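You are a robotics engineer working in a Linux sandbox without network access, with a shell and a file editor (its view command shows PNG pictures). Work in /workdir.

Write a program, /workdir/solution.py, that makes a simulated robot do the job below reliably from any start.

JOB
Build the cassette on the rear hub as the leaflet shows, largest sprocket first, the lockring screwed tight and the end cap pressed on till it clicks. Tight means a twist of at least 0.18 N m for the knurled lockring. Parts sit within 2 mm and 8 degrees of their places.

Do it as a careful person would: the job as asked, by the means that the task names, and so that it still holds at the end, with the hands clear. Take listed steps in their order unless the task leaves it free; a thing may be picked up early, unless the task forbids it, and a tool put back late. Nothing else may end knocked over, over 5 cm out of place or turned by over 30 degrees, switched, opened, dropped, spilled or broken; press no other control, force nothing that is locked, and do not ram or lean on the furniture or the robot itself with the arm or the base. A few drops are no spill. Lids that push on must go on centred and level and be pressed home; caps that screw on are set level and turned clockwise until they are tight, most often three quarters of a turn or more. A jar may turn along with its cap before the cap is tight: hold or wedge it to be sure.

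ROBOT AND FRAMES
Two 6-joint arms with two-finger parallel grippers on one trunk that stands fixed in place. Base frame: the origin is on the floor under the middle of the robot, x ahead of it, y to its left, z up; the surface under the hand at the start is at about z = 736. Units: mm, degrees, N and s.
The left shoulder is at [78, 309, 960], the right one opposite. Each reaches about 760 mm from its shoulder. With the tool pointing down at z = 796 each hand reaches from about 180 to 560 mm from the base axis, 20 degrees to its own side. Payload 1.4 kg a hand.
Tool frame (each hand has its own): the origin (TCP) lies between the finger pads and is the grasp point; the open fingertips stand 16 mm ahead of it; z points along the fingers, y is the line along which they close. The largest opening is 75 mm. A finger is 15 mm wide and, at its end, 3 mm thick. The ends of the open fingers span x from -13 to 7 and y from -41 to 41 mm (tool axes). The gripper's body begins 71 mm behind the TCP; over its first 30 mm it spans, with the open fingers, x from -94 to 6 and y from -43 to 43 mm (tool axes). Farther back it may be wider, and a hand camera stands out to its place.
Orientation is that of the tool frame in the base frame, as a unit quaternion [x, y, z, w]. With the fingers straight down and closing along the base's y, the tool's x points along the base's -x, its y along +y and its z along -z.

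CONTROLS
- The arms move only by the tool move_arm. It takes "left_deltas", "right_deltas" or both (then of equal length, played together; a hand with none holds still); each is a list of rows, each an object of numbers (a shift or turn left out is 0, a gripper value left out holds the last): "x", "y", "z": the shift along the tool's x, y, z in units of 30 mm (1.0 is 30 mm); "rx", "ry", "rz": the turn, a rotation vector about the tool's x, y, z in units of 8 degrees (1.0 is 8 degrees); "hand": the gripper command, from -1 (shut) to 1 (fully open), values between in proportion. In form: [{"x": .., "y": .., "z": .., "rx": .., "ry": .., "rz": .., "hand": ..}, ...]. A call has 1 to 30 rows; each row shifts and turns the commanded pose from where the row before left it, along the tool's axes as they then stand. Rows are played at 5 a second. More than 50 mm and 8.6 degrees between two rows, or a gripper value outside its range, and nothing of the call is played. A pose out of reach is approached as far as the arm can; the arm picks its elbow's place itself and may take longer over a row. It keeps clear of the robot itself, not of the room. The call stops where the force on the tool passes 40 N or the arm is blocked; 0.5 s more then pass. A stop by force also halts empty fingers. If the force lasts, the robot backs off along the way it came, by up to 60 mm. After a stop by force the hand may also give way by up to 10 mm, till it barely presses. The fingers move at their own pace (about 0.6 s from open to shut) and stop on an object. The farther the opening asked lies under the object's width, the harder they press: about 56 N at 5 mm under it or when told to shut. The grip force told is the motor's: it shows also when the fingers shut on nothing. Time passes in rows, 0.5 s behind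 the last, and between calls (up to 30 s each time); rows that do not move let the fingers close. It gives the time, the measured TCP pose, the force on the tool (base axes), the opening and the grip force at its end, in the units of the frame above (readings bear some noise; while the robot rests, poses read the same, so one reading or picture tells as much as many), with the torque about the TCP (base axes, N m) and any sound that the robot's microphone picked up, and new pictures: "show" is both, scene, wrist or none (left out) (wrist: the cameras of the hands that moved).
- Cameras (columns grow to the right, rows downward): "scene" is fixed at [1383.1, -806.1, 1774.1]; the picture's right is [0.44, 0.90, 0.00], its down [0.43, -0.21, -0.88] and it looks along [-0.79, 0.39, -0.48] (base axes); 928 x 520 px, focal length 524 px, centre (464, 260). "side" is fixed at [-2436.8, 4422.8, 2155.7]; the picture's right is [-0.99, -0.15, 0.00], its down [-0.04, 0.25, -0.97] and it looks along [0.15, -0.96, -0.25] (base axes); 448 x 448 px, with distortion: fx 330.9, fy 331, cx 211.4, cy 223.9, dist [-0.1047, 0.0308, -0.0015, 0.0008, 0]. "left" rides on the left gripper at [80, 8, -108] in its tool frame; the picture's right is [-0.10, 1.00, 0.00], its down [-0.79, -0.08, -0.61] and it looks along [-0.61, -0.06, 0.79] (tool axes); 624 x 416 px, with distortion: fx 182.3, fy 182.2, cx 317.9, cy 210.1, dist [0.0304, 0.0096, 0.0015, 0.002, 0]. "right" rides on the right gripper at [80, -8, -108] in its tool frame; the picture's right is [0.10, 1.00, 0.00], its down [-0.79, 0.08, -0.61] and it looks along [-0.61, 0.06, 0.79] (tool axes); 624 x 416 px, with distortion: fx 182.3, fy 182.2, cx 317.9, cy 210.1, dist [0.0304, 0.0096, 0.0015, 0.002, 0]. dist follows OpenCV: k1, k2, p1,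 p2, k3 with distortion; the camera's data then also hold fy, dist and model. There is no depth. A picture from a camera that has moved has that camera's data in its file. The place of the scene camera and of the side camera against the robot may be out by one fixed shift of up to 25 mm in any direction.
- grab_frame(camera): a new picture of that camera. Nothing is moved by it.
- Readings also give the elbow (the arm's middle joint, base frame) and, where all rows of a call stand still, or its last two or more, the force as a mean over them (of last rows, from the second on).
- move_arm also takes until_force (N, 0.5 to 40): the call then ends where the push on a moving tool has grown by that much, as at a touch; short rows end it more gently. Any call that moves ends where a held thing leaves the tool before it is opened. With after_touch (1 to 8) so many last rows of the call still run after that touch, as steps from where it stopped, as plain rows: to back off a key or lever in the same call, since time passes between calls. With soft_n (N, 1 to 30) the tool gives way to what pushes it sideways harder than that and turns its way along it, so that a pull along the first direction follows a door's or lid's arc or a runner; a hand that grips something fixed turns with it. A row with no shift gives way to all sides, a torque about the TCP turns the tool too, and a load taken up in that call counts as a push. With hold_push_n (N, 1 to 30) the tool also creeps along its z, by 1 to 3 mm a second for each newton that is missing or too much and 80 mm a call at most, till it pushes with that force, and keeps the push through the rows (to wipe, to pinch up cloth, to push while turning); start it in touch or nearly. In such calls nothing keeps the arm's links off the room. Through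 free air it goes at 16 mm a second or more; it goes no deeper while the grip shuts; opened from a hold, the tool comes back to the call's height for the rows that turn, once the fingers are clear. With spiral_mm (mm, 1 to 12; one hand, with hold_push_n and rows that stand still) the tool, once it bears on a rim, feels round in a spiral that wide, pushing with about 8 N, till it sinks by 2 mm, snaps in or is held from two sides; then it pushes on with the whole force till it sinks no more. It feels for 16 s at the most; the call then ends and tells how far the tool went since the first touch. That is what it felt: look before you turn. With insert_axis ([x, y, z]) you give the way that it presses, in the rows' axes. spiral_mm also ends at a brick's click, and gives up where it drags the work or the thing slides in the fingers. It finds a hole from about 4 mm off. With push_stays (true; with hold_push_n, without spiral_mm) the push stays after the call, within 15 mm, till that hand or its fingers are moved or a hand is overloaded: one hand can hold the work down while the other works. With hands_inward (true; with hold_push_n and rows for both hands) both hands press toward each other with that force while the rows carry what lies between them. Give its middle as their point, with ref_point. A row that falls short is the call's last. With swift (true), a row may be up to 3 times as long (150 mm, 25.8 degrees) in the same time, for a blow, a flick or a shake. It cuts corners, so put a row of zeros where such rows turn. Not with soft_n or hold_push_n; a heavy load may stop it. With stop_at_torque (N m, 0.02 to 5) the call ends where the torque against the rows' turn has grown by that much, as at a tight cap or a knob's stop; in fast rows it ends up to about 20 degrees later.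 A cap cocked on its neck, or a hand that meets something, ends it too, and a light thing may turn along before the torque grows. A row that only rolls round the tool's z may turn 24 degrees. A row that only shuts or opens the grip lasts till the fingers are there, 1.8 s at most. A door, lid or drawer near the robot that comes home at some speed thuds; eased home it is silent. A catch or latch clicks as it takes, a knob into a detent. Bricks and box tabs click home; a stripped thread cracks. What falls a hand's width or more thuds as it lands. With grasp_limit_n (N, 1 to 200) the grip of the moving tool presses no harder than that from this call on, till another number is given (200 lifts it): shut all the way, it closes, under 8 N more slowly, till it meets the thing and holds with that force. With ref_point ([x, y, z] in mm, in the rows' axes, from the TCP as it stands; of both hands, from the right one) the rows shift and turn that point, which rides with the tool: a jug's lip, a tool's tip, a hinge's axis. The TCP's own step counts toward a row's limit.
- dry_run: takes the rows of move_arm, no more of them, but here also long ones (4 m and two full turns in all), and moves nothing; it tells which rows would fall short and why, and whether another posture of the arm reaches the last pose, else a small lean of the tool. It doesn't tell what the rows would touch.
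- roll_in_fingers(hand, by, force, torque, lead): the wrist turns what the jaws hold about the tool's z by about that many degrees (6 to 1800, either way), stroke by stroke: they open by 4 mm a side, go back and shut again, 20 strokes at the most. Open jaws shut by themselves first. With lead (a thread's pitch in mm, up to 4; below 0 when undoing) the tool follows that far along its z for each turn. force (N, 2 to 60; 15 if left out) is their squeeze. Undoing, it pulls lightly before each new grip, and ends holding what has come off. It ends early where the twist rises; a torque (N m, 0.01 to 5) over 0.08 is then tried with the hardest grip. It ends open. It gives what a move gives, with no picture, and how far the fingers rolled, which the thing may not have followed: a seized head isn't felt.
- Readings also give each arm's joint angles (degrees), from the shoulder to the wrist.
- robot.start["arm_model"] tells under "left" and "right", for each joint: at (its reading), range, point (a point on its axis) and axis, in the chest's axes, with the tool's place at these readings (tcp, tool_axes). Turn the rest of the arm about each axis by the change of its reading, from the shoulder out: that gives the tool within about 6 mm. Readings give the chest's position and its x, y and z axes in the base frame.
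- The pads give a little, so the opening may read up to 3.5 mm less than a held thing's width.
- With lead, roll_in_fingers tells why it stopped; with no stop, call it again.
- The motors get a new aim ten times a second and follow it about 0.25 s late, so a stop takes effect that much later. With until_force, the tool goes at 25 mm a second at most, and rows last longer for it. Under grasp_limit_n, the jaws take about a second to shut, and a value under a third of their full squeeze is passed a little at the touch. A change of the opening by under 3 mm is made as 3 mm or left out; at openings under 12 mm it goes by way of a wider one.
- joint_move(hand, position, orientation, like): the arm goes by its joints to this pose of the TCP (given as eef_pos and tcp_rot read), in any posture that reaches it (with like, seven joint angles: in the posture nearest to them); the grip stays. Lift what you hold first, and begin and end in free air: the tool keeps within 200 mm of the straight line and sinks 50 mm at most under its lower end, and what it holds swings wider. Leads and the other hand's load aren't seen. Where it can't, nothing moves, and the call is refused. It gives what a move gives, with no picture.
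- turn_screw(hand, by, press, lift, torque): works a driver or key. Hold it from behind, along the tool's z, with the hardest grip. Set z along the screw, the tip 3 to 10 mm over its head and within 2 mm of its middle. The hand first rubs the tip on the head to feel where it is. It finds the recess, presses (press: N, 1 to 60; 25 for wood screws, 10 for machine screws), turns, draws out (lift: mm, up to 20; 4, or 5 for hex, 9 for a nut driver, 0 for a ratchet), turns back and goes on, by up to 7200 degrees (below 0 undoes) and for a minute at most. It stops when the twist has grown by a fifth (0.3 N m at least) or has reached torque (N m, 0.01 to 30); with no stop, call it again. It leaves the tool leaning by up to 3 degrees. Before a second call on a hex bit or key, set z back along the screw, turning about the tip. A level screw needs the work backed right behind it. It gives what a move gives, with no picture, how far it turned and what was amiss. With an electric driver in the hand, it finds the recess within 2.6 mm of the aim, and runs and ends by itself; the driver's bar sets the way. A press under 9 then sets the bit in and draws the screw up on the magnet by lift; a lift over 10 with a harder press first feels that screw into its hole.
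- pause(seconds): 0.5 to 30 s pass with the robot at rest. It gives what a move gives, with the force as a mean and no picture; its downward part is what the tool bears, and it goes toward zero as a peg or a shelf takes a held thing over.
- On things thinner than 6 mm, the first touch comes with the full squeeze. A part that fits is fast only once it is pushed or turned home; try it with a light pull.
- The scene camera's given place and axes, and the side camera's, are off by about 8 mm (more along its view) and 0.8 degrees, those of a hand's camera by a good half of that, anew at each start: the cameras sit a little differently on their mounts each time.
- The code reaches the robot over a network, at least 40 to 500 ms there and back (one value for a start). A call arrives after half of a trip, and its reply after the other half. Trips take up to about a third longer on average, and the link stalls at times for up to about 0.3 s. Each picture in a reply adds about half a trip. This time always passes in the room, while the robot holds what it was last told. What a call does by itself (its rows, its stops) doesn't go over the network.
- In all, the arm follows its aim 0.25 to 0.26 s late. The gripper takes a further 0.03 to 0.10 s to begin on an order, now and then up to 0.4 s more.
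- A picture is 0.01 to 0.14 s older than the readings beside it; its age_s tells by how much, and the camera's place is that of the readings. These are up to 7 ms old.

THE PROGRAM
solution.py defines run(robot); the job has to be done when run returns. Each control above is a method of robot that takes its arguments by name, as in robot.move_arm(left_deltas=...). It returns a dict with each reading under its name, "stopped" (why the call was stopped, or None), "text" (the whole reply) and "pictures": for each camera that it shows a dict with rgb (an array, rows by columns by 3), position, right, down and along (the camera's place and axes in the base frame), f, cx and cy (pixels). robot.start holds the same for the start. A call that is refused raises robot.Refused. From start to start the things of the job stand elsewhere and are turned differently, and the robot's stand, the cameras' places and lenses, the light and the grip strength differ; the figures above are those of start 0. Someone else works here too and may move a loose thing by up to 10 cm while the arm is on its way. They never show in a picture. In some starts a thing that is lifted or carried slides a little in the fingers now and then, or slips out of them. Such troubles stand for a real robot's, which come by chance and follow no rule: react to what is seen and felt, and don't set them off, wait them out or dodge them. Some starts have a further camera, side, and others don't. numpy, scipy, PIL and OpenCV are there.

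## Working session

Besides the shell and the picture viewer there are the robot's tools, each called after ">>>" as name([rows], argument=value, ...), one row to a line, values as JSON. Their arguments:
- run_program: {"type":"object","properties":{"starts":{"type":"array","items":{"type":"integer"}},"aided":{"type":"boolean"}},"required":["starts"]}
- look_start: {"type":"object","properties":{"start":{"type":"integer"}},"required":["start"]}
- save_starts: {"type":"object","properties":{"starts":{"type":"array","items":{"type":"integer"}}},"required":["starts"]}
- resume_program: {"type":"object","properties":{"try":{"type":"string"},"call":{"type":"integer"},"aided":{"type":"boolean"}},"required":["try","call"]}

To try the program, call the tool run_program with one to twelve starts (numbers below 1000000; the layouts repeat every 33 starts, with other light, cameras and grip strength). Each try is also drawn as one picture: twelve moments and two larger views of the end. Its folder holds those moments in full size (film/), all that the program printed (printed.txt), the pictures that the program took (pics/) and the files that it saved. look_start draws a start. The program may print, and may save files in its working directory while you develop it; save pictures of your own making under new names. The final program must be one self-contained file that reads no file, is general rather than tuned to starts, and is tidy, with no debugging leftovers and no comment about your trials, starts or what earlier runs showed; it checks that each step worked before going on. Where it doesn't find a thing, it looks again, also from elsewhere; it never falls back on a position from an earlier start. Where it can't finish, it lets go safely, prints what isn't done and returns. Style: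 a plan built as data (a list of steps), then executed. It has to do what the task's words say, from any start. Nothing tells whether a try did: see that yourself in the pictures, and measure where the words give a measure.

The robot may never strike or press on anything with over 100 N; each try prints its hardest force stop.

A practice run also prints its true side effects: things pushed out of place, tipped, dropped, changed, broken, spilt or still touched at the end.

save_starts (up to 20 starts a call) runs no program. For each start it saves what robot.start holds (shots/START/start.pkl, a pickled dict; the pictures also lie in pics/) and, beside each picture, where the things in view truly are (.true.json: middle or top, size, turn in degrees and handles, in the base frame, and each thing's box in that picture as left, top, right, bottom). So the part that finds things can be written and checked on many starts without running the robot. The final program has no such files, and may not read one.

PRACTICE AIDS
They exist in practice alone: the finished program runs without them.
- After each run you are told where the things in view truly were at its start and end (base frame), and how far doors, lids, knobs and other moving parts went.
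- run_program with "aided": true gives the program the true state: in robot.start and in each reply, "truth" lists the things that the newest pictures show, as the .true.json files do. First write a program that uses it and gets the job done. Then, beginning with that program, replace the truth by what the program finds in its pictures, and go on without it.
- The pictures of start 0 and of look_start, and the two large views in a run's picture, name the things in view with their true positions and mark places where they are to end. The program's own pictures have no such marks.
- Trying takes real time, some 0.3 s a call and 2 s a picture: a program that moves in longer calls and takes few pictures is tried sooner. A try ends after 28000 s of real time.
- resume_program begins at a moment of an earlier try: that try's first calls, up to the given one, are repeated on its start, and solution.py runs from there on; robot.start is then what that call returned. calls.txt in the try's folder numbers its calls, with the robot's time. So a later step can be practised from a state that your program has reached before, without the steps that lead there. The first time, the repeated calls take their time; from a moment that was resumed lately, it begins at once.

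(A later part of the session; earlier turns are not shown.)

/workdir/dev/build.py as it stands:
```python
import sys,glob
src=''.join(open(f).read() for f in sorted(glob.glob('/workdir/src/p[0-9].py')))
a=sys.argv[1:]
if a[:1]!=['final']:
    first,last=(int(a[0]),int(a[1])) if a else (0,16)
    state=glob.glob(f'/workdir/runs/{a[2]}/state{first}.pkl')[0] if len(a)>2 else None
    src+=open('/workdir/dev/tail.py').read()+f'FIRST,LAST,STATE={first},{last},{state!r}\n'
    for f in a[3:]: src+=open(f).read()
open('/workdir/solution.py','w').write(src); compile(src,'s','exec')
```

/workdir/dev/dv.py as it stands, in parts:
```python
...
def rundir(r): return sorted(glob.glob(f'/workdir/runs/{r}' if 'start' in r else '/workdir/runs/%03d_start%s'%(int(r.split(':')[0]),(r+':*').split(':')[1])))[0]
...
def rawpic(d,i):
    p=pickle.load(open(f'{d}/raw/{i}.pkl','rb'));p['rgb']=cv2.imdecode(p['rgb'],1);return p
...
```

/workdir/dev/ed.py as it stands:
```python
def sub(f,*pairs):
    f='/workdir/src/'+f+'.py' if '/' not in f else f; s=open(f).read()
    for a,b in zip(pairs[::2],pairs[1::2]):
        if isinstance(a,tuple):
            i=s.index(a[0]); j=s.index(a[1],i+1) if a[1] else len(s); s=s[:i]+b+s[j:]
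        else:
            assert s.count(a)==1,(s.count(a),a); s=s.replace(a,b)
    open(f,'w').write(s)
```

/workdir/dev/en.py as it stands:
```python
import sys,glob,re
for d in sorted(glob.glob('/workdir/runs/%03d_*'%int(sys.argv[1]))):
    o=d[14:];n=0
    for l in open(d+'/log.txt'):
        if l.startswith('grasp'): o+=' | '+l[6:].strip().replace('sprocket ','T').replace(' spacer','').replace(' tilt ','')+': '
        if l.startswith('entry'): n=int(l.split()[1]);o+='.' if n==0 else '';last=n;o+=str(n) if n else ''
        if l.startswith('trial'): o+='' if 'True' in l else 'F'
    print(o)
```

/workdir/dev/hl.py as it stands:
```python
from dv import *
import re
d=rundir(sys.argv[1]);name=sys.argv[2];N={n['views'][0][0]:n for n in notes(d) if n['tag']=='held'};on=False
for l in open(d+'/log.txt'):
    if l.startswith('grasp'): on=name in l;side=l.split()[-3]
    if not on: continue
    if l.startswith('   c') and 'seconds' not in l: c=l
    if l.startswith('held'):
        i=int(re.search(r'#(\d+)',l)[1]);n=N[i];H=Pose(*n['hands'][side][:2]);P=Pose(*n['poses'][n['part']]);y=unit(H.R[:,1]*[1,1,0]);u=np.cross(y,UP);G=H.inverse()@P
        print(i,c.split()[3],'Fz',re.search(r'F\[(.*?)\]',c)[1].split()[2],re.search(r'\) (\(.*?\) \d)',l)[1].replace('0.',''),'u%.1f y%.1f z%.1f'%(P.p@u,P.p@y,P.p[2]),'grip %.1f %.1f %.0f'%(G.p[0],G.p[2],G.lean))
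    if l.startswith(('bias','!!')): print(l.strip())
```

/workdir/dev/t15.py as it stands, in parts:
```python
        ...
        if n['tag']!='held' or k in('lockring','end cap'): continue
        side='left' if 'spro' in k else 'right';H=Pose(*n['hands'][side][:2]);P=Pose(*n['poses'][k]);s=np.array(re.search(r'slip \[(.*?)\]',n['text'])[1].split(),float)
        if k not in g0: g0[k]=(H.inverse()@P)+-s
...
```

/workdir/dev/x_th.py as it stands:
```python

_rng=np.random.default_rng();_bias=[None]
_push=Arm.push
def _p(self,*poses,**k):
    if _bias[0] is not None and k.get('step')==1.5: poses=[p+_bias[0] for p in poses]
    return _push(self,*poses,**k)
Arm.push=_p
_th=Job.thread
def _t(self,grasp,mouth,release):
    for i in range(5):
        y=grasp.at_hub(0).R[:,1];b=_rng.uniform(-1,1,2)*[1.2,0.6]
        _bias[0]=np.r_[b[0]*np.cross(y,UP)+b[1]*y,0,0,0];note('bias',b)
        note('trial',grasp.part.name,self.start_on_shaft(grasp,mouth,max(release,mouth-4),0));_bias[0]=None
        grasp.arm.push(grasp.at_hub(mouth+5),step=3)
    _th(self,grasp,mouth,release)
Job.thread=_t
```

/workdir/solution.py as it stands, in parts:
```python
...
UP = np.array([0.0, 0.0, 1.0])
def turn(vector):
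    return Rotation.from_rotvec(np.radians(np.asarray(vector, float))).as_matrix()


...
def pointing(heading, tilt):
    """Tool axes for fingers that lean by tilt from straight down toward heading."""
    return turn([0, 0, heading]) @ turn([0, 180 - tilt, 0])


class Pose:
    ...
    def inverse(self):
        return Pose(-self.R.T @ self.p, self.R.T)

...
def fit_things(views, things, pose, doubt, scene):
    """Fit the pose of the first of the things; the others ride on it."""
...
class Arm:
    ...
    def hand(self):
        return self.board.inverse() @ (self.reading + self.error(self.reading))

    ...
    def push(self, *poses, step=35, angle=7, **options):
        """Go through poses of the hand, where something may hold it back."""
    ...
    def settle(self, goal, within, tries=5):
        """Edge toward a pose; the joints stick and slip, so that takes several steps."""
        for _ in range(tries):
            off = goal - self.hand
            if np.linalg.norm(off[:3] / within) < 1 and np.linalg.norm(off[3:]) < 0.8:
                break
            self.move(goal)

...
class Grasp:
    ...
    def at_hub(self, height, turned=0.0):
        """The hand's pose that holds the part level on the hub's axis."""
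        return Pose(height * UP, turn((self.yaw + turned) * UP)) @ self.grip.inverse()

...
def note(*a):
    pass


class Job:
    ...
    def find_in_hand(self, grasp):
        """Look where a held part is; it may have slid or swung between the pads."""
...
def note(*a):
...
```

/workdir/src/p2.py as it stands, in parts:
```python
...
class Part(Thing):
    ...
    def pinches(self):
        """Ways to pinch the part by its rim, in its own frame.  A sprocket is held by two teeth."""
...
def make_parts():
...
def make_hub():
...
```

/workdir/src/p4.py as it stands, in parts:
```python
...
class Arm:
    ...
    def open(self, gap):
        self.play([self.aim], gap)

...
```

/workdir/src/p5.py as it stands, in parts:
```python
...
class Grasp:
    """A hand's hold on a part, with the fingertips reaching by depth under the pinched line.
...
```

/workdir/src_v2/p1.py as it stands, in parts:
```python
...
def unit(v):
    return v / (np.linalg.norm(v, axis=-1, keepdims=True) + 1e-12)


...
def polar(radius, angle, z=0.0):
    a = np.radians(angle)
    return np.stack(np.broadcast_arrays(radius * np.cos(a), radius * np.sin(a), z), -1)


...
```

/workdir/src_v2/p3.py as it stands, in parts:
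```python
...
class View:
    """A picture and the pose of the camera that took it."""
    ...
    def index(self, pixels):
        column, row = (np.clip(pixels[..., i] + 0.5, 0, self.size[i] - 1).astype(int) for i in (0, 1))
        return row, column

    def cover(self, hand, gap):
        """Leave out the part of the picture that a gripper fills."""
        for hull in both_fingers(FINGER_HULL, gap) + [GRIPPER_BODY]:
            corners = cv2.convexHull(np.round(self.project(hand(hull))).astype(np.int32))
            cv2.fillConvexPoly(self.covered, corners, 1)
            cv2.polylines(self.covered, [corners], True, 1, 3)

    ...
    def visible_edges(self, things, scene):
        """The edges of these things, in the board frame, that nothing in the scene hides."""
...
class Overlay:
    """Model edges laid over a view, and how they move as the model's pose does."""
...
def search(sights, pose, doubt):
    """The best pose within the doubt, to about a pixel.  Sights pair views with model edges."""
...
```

View /workdir/v/a.png

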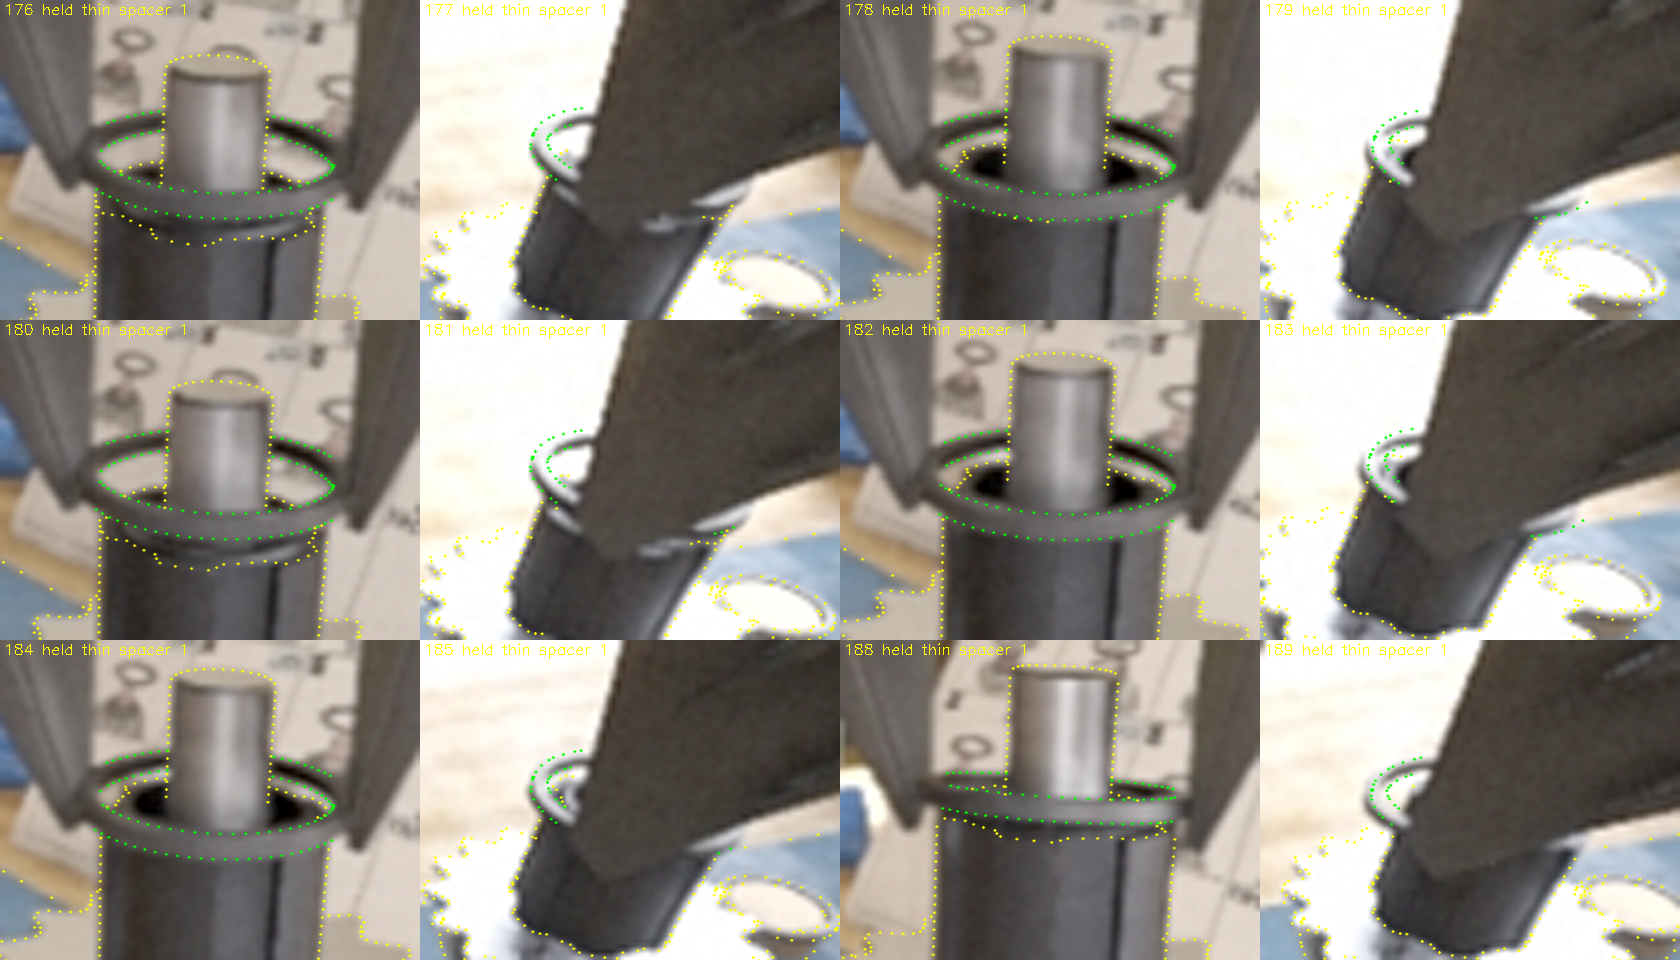

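```bash
cd /workdir/dev && export OMP_NUM_THREADS=1 && python - <<'E'
from ed import sub
sub('p5',
'self.grip = self.taken = pad @ Pose(pinch.middle, pointing(pinch.heading, tilt)).inverse()',
'''self.planned = pad @ Pose(pinch.middle, pointing(pinch.heading, tilt)).inverse()
        self.grip = self.taken = self.planned''',
'''        """The hand's pose that holds the part level on the hub's axis."""
        return Pose(height * UP, turn((self.yaw + turned) * UP)) @ self.grip.inverse()
''','''        """The hand's pose that holds the part on the hub's axis.  Only a small swing is made up for."""
        swing = (self.grip - self.planned)[4]
        grip = self.grip + np.r_[0, 0, 0, 0, np.clip(swing, -5, 5) - swing, 0]
        return Pose(height * UP, turn((self.yaw + turned) * UP)) @ grip.inverse()
''',
('        firm = np.c_[np.r_[0.4','        surprises'),'''        modes = np.c_[np.r_[x, 0, 0, 0], np.r_[z, 0, 0, 0], bool(part.teeth) * np.r_[0, 0, 0, UP],
                      part.flat * np.r_[np.cross(UP, np.radians(y)) * part.height / 2, y]]
        play = 0.4 if part.teeth else 0.12
        fits = [fit_things(views, [part], expected, modes * sizes, self.scene)
                for sizes in ((play, play, 1, 0), (play / 2, play / 2, 1, 6), (3.5, 3.5, 2, 6))]
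''',
('        for _ in range(4):\n            arm.settle(grasp.at_hub(mouth + 3)','    def thread'),'''        for _ in range(3):
            arm.settle(grasp.at_hub(mouth + 3), (0.5, 0.5, 2), 4)
            self.find_in_hand(grasp)
            if np.hypot(*part.pose.p[:2]) < 0.8 and abs(grasp.turned) < 1:
                break
        aside = np.r_[arm.hand.R[:, 1], 0, 0, 0]
        ahead, around = np.r_[np.cross(aside[:3], UP), 0, 0, 0], np.r_[0, 0, 0, UP]
        wanted = offset * (3 * around if part.teeth else ahead)
        loops = [2 * np.cos(a) * ahead + np.sin(a) * aside + 2 * np.sin(1.5 * a) * around for a in np.arange(2, 14)]
        nudge = -0.5 * ahead
        for attempt, wiggle in enumerate(([], [], loops)):
            middle = grasp.at_hub(low - 1) + (wanted + nudge)
            arm.push(*[middle + twist for twist in wiggle], middle, step=1.5)
            self.find_in_hand(grasp)
            note("entry", attempt, part.pose.p, low)
            if grasp.height < max(mouth - 2.3, low + 0.6) and np.hypot(*part.pose.p[:2]) < 2 + abs(offset):
                return True
            # A hand that is held up gives way forward as well.
            nudge = 0.5 * (wanted - (part.pose - Pose())) * [1, 1, 0, 0, 0, 0] - 0.4 * (grasp.height - low) * ahead
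        return False

''',
'(0, 0, -1, 1, -2, 2)','(0, 0, -1, 1, -2, 0, 2, -3)',
'sorted(range(0, 56, 5)','sorted(range(0, 46, 5)')
E
python build.py 0 3 && cat x_th.py >> ../solution.py
```

```text
(no output)
```

>>> run_program(starts=[48,25,57], aided=true)

```text
start 48: the program ran to its end; ended at 255 s after 295 calls; force stops 0; side effects: none; picture: runs/022_start48/film.png
truly, at the start (base frame, mm): thick spacer middle [506.0, -68.0, 773.0], turned -84.0 degrees; seventeen tooth sprocket middle [557.0, 424.0, 772.0], turned -53.0 degrees; thin spacer middle [403.0, 1.0, 773.0], turned -84.0 degrees; sixteen tooth sprocket middle [366.0, 405.0, 772.0], turned -76.0 degrees; thin spacer middle [411.0, -78.0, 773.0], turned -84.0 degrees; fifteen tooth sprocket middle [471.0, 325.0, 772.0], turned -99.0 degrees; thin spacer middle [420.0, -158.0, 773.0], turned -84.0 degrees; fourteen tooth sprocket middle [385.0, 226.0, 772.0], turned -122.0 degrees; thin spacer middle [514.0, -148.0, 773.0], turned -84.0 degrees; thirteen tooth sprocket middle [576.0, 245.0, 772.0], turned -145.0 degrees; thin spacer middle [609.0, -138.0, 773.0], turned -84.0 degrees; twelve tooth sprocket middle [462.0, 415.0, 772.0], turned -168.0 degrees; thin spacer middle [600.0, -59.0, 773.0], turned -84.0 degrees; eleven tooth sprocket middle [376.0, 315.0, 772.0], turned 169.0 degrees; knurled lockring middle [498.0, 11.0, 773.0], turned 6.0 degrees; axle end cap middle [592.0, 21.0, 774.0], turned 6.0 degrees
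truly, at the end (base frame, mm): seventeen tooth sprocket middle [496.0, 126.0, 872.0], turned -84.0 degrees; thin spacer middle [496.0, 126.0, 875.0], turned -85.0 degrees; sixteen tooth sprocket middle [366.0, 405.0, 772.0], turned -76.0 degrees; thin spacer middle [411.0, -78.0, 773.0], turned -84.0 degrees; fifteen tooth sprocket middle [471.0, 325.0, 772.0], turned -99.0 degrees; thin spacer middle [420.0, -158.0, 773.0], turned -84.0 degrees; fourteen tooth sprocket middle [385.0, 226.0, 772.0], turned -122.0 degrees; thin spacer middle [514.0, -148.0, 773.0], turned -84.0 degrees; thirteen tooth sprocket middle [576.0, 245.0, 772.0], turned -145.0 degrees; thin spacer middle [609.0, -138.0, 773.0], turned -84.0 degrees; twelve tooth sprocket middle [462.0, 415.0, 772.0], turned -168.0 degrees; thin spacer middle [600.0, -59.0, 773.0], turned -84.0 degrees; eleven tooth sprocket middle [376.0, 315.0, 772.0], turned 169.0 degrees; knurled lockring middle [498.0, 11.0, 773.0], turned 6.0 degrees; axle end cap middle [592.0, 21.0, 774.0], turned 6.0 degrees; freehub stand middle [496.0, 127.0, 840.0], turned -84.0 degrees

start 25: the program ran to its end; ended at 404 s after 329 calls; force stops 0; side effects: none; picture: runs/022_start25/film.png
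truly, at the start (base frame, mm): thick spacer middle [474.0, -190.0, 759.0], turned -93.0 degrees; seventeen tooth sprocket middle [598.0, 290.0, 758.0], turned -62.0 degrees; thin spacer middle [382.0, -105.0, 759.0], turned -93.0 degrees; sixteen tooth sprocket middle [406.0, 299.0, 758.0], turned -85.0 degrees; thin spacer middle [379.0, -185.0, 759.0], turned -93.0 degrees; fifteen tooth sprocket middle [498.0, 205.0, 758.0], turned -108.0 degrees; thin spacer middle [375.0, -265.0, 759.0], turned -93.0 degrees; fourteen tooth sprocket middle [398.0, 119.0, 758.0], turned -131.0 degrees; thin spacer middle [470.0, -269.0, 759.0], turned -93.0 degrees; thirteen tooth sprocket middle [590.0, 110.0, 758.0], turned -154.0 degrees; thin spacer middle [565.0, -274.0, 759.0], turned -93.0 degrees; twelve tooth sprocket middle [502.0, 295.0, 758.0], turned -177.0 degrees; thin spacer middle [569.0, -194.0, 759.0], turned -93.0 degrees; eleven tooth sprocket middle [402.0, 209.0, 758.0], turned 160.0 degrees; knurled lockring middle [477.0, -110.0, 759.0], turned -3.0 degrees; axle end cap middle [572.0, -114.0, 760.0], turned -3.0 degrees
truly, at the end (base frame, mm): seventeen tooth sprocket middle [493.0, 5.0, 858.0], turned -94.0 degrees; thin spacer middle [492.0, 5.0, 861.0], turned -85.0 degrees; sixteen tooth sprocket middle [406.0, 299.0, 758.0], turned -85.0 degrees; thin spacer middle [379.0, -185.0, 759.0], turned -93.0 degrees; fifteen tooth sprocket middle [498.0, 205.0, 758.0], turned -108.0 degrees; thin spacer middle [375.0, -265.0, 759.0], turned -93.0 degrees; fourteen tooth sprocket middle [398.0, 119.0, 758.0], turned -131.0 degrees; thin spacer middle [470.0, -269.0, 759.0], turned -93.0 degrees; thirteen tooth sprocket middle [590.0, 110.0, 758.0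], turned -154.0 degrees; thin spacer middle [565.0, -274.0, 759.0], turned -93.0 degrees; twelve tooth sprocket middle [502.0, 295.0, 758.0], turned -177.0 degrees; thin spacer middle [569.0, -194.0, 759.0], turned -93.0 degrees; eleven tooth sprocket middle [402.0, 209.0, 758.0], turned 160.0 degrees; knurled lockring middle [477.0, -110.0, 759.0], turned -3.0 degrees; axle end cap middle [572.0, -114.0, 760.0], turned -3.0 degrees; freehub stand middle [493.0, 5.0, 826.0], turned -93.0 degrees

start 57: the program ran to its end; ended at 633 s after 505 calls; force stops 0; side effects: cassette spacer0 is still touched; picture: runs/022_start57/film.png
truly, at the start (base frame, mm): thick spacer middle [499.0, -177.0, 767.0], turned -95.0 degrees; seventeen tooth sprocket middle [641.0, 298.0, 766.0], turned -64.0 degrees; thin spacer middle [411.0, -89.0, 767.0], turned -95.0 degrees; sixteen tooth sprocket middle [449.0, 314.0, 766.0], turned -87.0 degrees; thin spacer middle [405.0, -169.0, 767.0], turned -95.0 degrees; fifteen tooth sprocket middle [538.0, 217.0, 766.0], turned -110.0 degrees; thin spacer middle [398.0, -249.0, 767.0], turned -95.0 degrees; fourteen tooth sprocket middle [435.0, 135.0, 766.0], turned -133.0 degrees; thin spacer middle [493.0, -256.0, 767.0], turned -95.0 degrees; thirteen tooth sprocket middle [626.0, 119.0, 766.0], turned -156.0 degrees; thin spacer middle [588.0, -264.0, 767.0], turned -95.0 degrees; twelve tooth sprocket middle [545.0, 306.0, 766.0], turned -179.0 degrees; thin spacer middle [594.0, -184.0, 767.0], turned -95.0 degrees; eleven tooth sprocket middle [442.0, 224.0, 766.0], turned 158.0 degrees; knurled lockring middle [506.0, -97.0, 768.0], turned -5.0 degrees; axle end cap middle [601.0, -105.0, 768.0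], turned -5.0 degrees
truly, at the end (base frame, mm): thick spacer middle [527.0, 19.0, 863.0], turned -76.0 degrees; seventeen tooth sprocket middle [527.0, 19.0, 867.0], turned -95.0 degrees; thin spacer middle [533.0, 22.0, 894.0], turned -92.0 degrees; sixteen tooth sprocket middle [450.0, 315.0, 766.0], turned -87.0 degrees; thin spacer middle [406.0, -168.0, 767.0], turned -95.0 degrees; fifteen tooth sprocket middle [539.0, 218.0, 766.0], turned -110.0 degrees; thin spacer middle [399.0, -248.0, 767.0], turned -95.0 degrees; fourteen tooth sprocket middle [436.0, 136.0, 766.0], turned -133.0 degrees; thin spacer middle [494.0, -255.0, 767.0], turned -95.0 degrees; thirteen tooth sprocket middle [627.0, 120.0, 766.0], turned -156.0 degrees; thin spacer middle [589.0, -263.0, 767.0], turned -95.0 degrees; twelve tooth sprocket middle [546.0, 307.0, 766.0], turned -179.0 degrees; thin spacer middle [595.0, -183.0, 767.0], turned -95.0 degrees; eleven tooth sprocket middle [443.0, 225.0, 766.0], turned 158.0 degrees; knurled lockring middle [507.0, -96.0, 768.0], turned -5.0 degrees; axle end cap middle [602.0, -104.0, 768.0], turned -5.0 degrees
```

```bash
cd /workdir/dev && python en.py 22; grep -h "^!!" ../runs/022*/log.txt
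```

```text
022_start25 | thick right25: ..1..1.. | T17 left20: ...... | thin 1 right25: ....12F..
022_start48 | thick right45: ..1.... | T17 left15: .....12. | thin 1 right45: ......
022_start57 | thick right35: ...... | T17 left30: ..1.... | thin 1 right35: .12F...12F.12F.12.12.12.12.12.12.12.12
!! Failed('the thin spacer 1 does not go on')
!!! Failed('the thin spacer 1 does not go on')
```

```bash
cd /workdir/dev && export OMP_NUM_THREADS=1 && python hl.py 22:57 "thin spacer 1" | head -52 | sed 's/grip//' | paste - - ; grep -A14 "== step 2" ../runs/022_start57/log.txt | grep -v "^   c"; grep "^closed\|^mount\|^hub" ../runs/022_start57/log.txt
```

```text
86 17r Fz -2.1 (71,70,71) 0 u0.4 y6.3 z186.3  2.5 11.7 35	bias [1.1 0.3]
88 1r Fz -2.2 (69,70,70) 0 u0.1 y-0.4 z145.2  2.8 11.3 35	90 6r Fz 2.3 (68,67,69) 0 u0.2 y-0.4 z142.9  2.9 11.1 35
92 2r Fz 3.9 (50,64,65) 1 u0.4 y-0.1 z141.9  2.9 11.2 39	94 20r Fz 4.2 (43,69,68) 1 u1.1 y0.2 z141.8  3.0 11.0 45
bias [-0.0 0.4]	96 1r Fz 0.8 (68,68,70) 0 u-0.5 y0.6 z143.7  2.9 11.1 45
98 1r Fz -1.9 (68,68,68) 0 u0.3 y0.7 z146.3  2.9 11.0 45	100 6r Fz 0.6 (67,67,67) 0 u-1.0 y-0.0 z140.3  3.0 11.0 45
bias [-0.5 -0.2]	102 1r Fz 0.2 (67,67,67) 0 u-0.3 y0.0 z145.7  2.9 10.9 45
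104 6r Fz 0.5 (63,63,68) 0 u-1.0 y0.0 z139.9  3.0 11.1 45	bias [-0.9 0.1]
106 1r Fz 0.0 (67,67,68) 0 u0.5 y0.0 z146.0  2.9 11.0 45	108 6r Fz 0.9 (62,62,73) 2 u-4.0 y0.0 z139.6  4.9 8.7 45
110 4r Fz 0.9 (72,71,72) 0 u-3.8 y-0.0 z138.3  4.9 8.7 45	112 19r Fz -1.5 (75,75,74) 0 u-3.8 y-0.1 z133.9  4.9 8.8 45
bias [-0.9 0.2]	114 1r Fz -1.6 (65,66,67) 0 u0.3 y0.4 z145.9  4.6 8.7 45
116 6r Fz 2.9 (65,66,66) 0 u3.0 y0.5 z143.5  4.7 8.6 45	118 3r Fz 4.1 (65,66,66) 0 u3.3 y0.4 z143.5  4.7 8.6 45
120 19r Fz 4.3 (65,64,66) 0 u2.4 y-1.7 z143.6  4.5 8.7 45	122 1r Fz 0.2 (66,66,67) 0 u0.6 y-2.1 z146.6  4.7 8.6 45
124 1r Fz -0.3 (67,66,68) 0 u0.4 y0.2 z145.9  4.6 8.6 45	126 6r Fz 6.4 (46,70,76) 2 u-3.6 y0.2 z142.7  6.2 6.4 49
128 3r Fz 5.3 (68,68,74) 2 u-3.8 y0.7 z143.4  7.7 4.2 50	130 20r Fz 7.8 (46,68,75) 2 u-2.7 y-0.5 z144.1  6.9 0.7 53
132 1r Fz 0.0 (68,71,57) 1 u-1.7 y-0.9 z144.8  7.0 0.8 54	134 1r Fz 1.1 (75,74,75) 0 u-1.6 y-0.8 z144.4  6.9 0.8 54
136 1r Fz 1.6 (71,72,68) 0 u-1.7 y-0.3 z144.8  6.9 0.8 54	138 5r Fz 11.3 (72,72,71) 0 u-1.6 y-0.7 z144.3  6.9 0.8 54
140 2r Fz 9.9 (71,48,58) 0 u-1.6 y-0.7 z144.4  6.8 0.7 54	142 20r Fz 6.7 (61,59,66) 0 u-1.6 y-0.9 z144.1  6.3 0.3 54
144 1r Fz 1.2 (65,65,68) 0 u-1.7 y-0.7 z144.6  6.3 0.3 54	146 1r Fz -0.8 (67,68,70) 0 u-1.6 y-0.8 z144.6  6.2 0.3 54
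148 1r Fz 3.9 (68,70,69) 0 u-1.6 y-0.8 z144.1  6.3 0.3 54	150 5r Fz 9.9 (62,67,65) 1 u-1.8 y-0.9 z143.2  7.0 0.7 58
152 1r Fz 11.1 (68,67,67) 0 u-1.8 y-0.8 z143.2  7.0 0.7 58	154 19r Fz 9.7 (66,66,67) 0 u-1.9 y-0.8 z143.2  6.8 0.5 58
156 1r Fz 0.9 (67,67,72) 2 u-1.3 y0.0 z143.6  6.8 1.6 61	158 1r Fz 4.9 (71,71,69) 0 u-1.3 y0.4 z144.0  6.8 1.6 61
160 1r Fz -1.3 (63,62,67) 0 u-1.4 y1.4 z145.1  6.9 1.7 61	162 6r Fz 5.7 (69,70,61) 0 u-1.2 y0.3 z143.8  6.8 1.6 61
164 2r Fz 5.5 (69,68,68) 0 u-1.0 y0.0 z143.5  6.9 1.6 61	166 19r Fz 4.5 (66,67,68) 0 u-1.0 y-0.8 z142.2  6.7 1.5 61
168 1r Fz 0.9 (66,66,70) 0 u-1.1 y0.8 z144.7  6.9 1.7 61	170 1r Fz -1.2 (67,63,59) 0 u-1.1 y0.9 z144.8  7.0 1.7 61
172 1r Fz -1.4 (64,63,59) 0 u-1.0 y0.9 z144.7  7.0 1.7 61	174 6r Fz 6.3 (71,69,68) 0 u-0.9 y0.2 z143.6  6.9 1.6 61
176 2r Fz 2.2 (69,68,69) 0 u-0.8 y0.0 z143.4  6.9 1.7 61	178 19r Fz 3.8 (67,66,71) 0 u-0.8 y-1.0 z142.1  6.9 1.7 61
== step 2 thin spacer 1 after call 206 cpu 13
grasp thin spacer 1 right tilt 35
route [-95.0 -20.0 -95.0 -20.0]
watch 224.05 (50,240,42,10)
look right #82 0.66 [1.8 -2.8 -1.1 -0.1 -0.0 -0.2]
onpost thin spacer 1 (#82) 0.68 [0.1 0.0 0.0 0.0 0.0 0.0]
look right #83 0.64 [0.5 -0.3 0.1 -0.1 -0.1 -0.0]
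mount left 0.80 [4.2 1.7 -4.1 -0.2 -0.4 -0.0]
mount right 0.79 [0.2 -0.8 8.6 -0.7 0.6 0.3]
hub (#4,#5) 0.62 [ 0.71 -0.55  0.    0.    0.   -0.77]
closed 39.60 41.00 55.00 [0.6 -0.1 0.4 0.1 -0.3 0.0]
closed 70.40 72.56 54.60 [0.1 -0.0 -0.5 -0.2 -0.2 0.2]
closed 39.60 41.00 54.90 [0.6 0.6 -0.4 0.1 -0.2 0.2]
```

```bash
cd /workdir/dev && export OMP_NUM_THREADS=1 && cat > t16.py <<'E'
from dv import *
import re
for d in sorted(glob.glob('/workdir/runs/01[178]_*')):
    seen=set();o=''
    for l in open(d+'/log.txt'):
        if l.startswith('grasp'): t=l.split()[-1]
        if l.startswith('held'):
            k=l[5:l.index(' (')]
            if k in seen or 'slip' not in l: continue
            seen.add(k);s=np.array(re.search(r'slip \[(.*?)\]',l)[1].split(),float)
            if np.hypot(s[0],s[2])>1.7 or abs(s[3:]).max()>1.5: o+=f' {k} t{t} {s}'
    if o: print(d[14:],o)
# information on u from the watcher
p=rawpic(rundir('22:57'),89);P=make_parts()['thin spacer 1'];hub=make_hub();P.pose=Pose([0,0,146])
for tilt in(15,35):
  g=Grasp(None,P,P.pinches()[0],tilt,7,0);H=g.at_hub(146)
  for el in(12,18,27):
    o=[]
    for az in range(60,141,10):
        c=P.pose.p-polar(210*np.cos(np.radians(el)),-az,-210*np.sin(np.radians(el)));z=unit(P.pose.p-c);x=unit(np.cross(z,UP))
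        v=View(p,Pose(c,np.c_[x,np.cross(z,x),z]@turn([0,35,0])));v.cover(H,40)
        e=v.visible_edges([P],[P,hub]);ov=Overlay(v,e,Pose(),np.eye(6,1));o.append('%2d/%2d'%(len(e),((ov.flow[0]*ov.normals).sum(1)**2).sum()))
    print(tilt,el,*o)
E
python t16.py
```

```text
011_start1  sprocket 13 t-25.38 [ 1.6 -0.5 -1.5  0.1  0.2  0.1]
011_start12  thin spacer 1 t43.50 [-2.2 -1.   0.7  0.1 -0.  -0.1]
011_start3  thick spacer t42.40 [ 0.7 -0.7 -3.1 -0.2  1.   0.1] thin spacer 2 t42.41 [-2.6 -0.6  2.4 -0.3 -0.5  0.2]
018_start23  sprocket 17 t15 [-0.3  0.   0.2 -0.5  3.4  0.5]
018_start46  sprocket 16 t40 [-1.6  0.   2.4  0.   0.2  0.1]
018_start63  sprocket 13 t40 [-1.6 -0.2 -1.2  0.5 -0.1  0.1]
15 12 23/ 9 29/13 47/30 54/36 54/35 36/24 26/19 22/ 5 19/ 0
15 18 33/15 39/18 49/36 57/50 49/46 38/29 37/29 32/18 27/ 6
15 27 39/23 41/25 40/26 41/47 41/53 38/39 40/40 40/35 38/24
35 12 28/10 46/28 62/33 57/36 49/32 35/22 35/21 30/14 28/ 3
35 18 39/17 52/36 58/45 51/45 40/32 39/29 41/30 42/25 32/ 7
35 27 40/23 47/42 37/47 33/39 42/45 40/40 43/40 45/37 48/30
```

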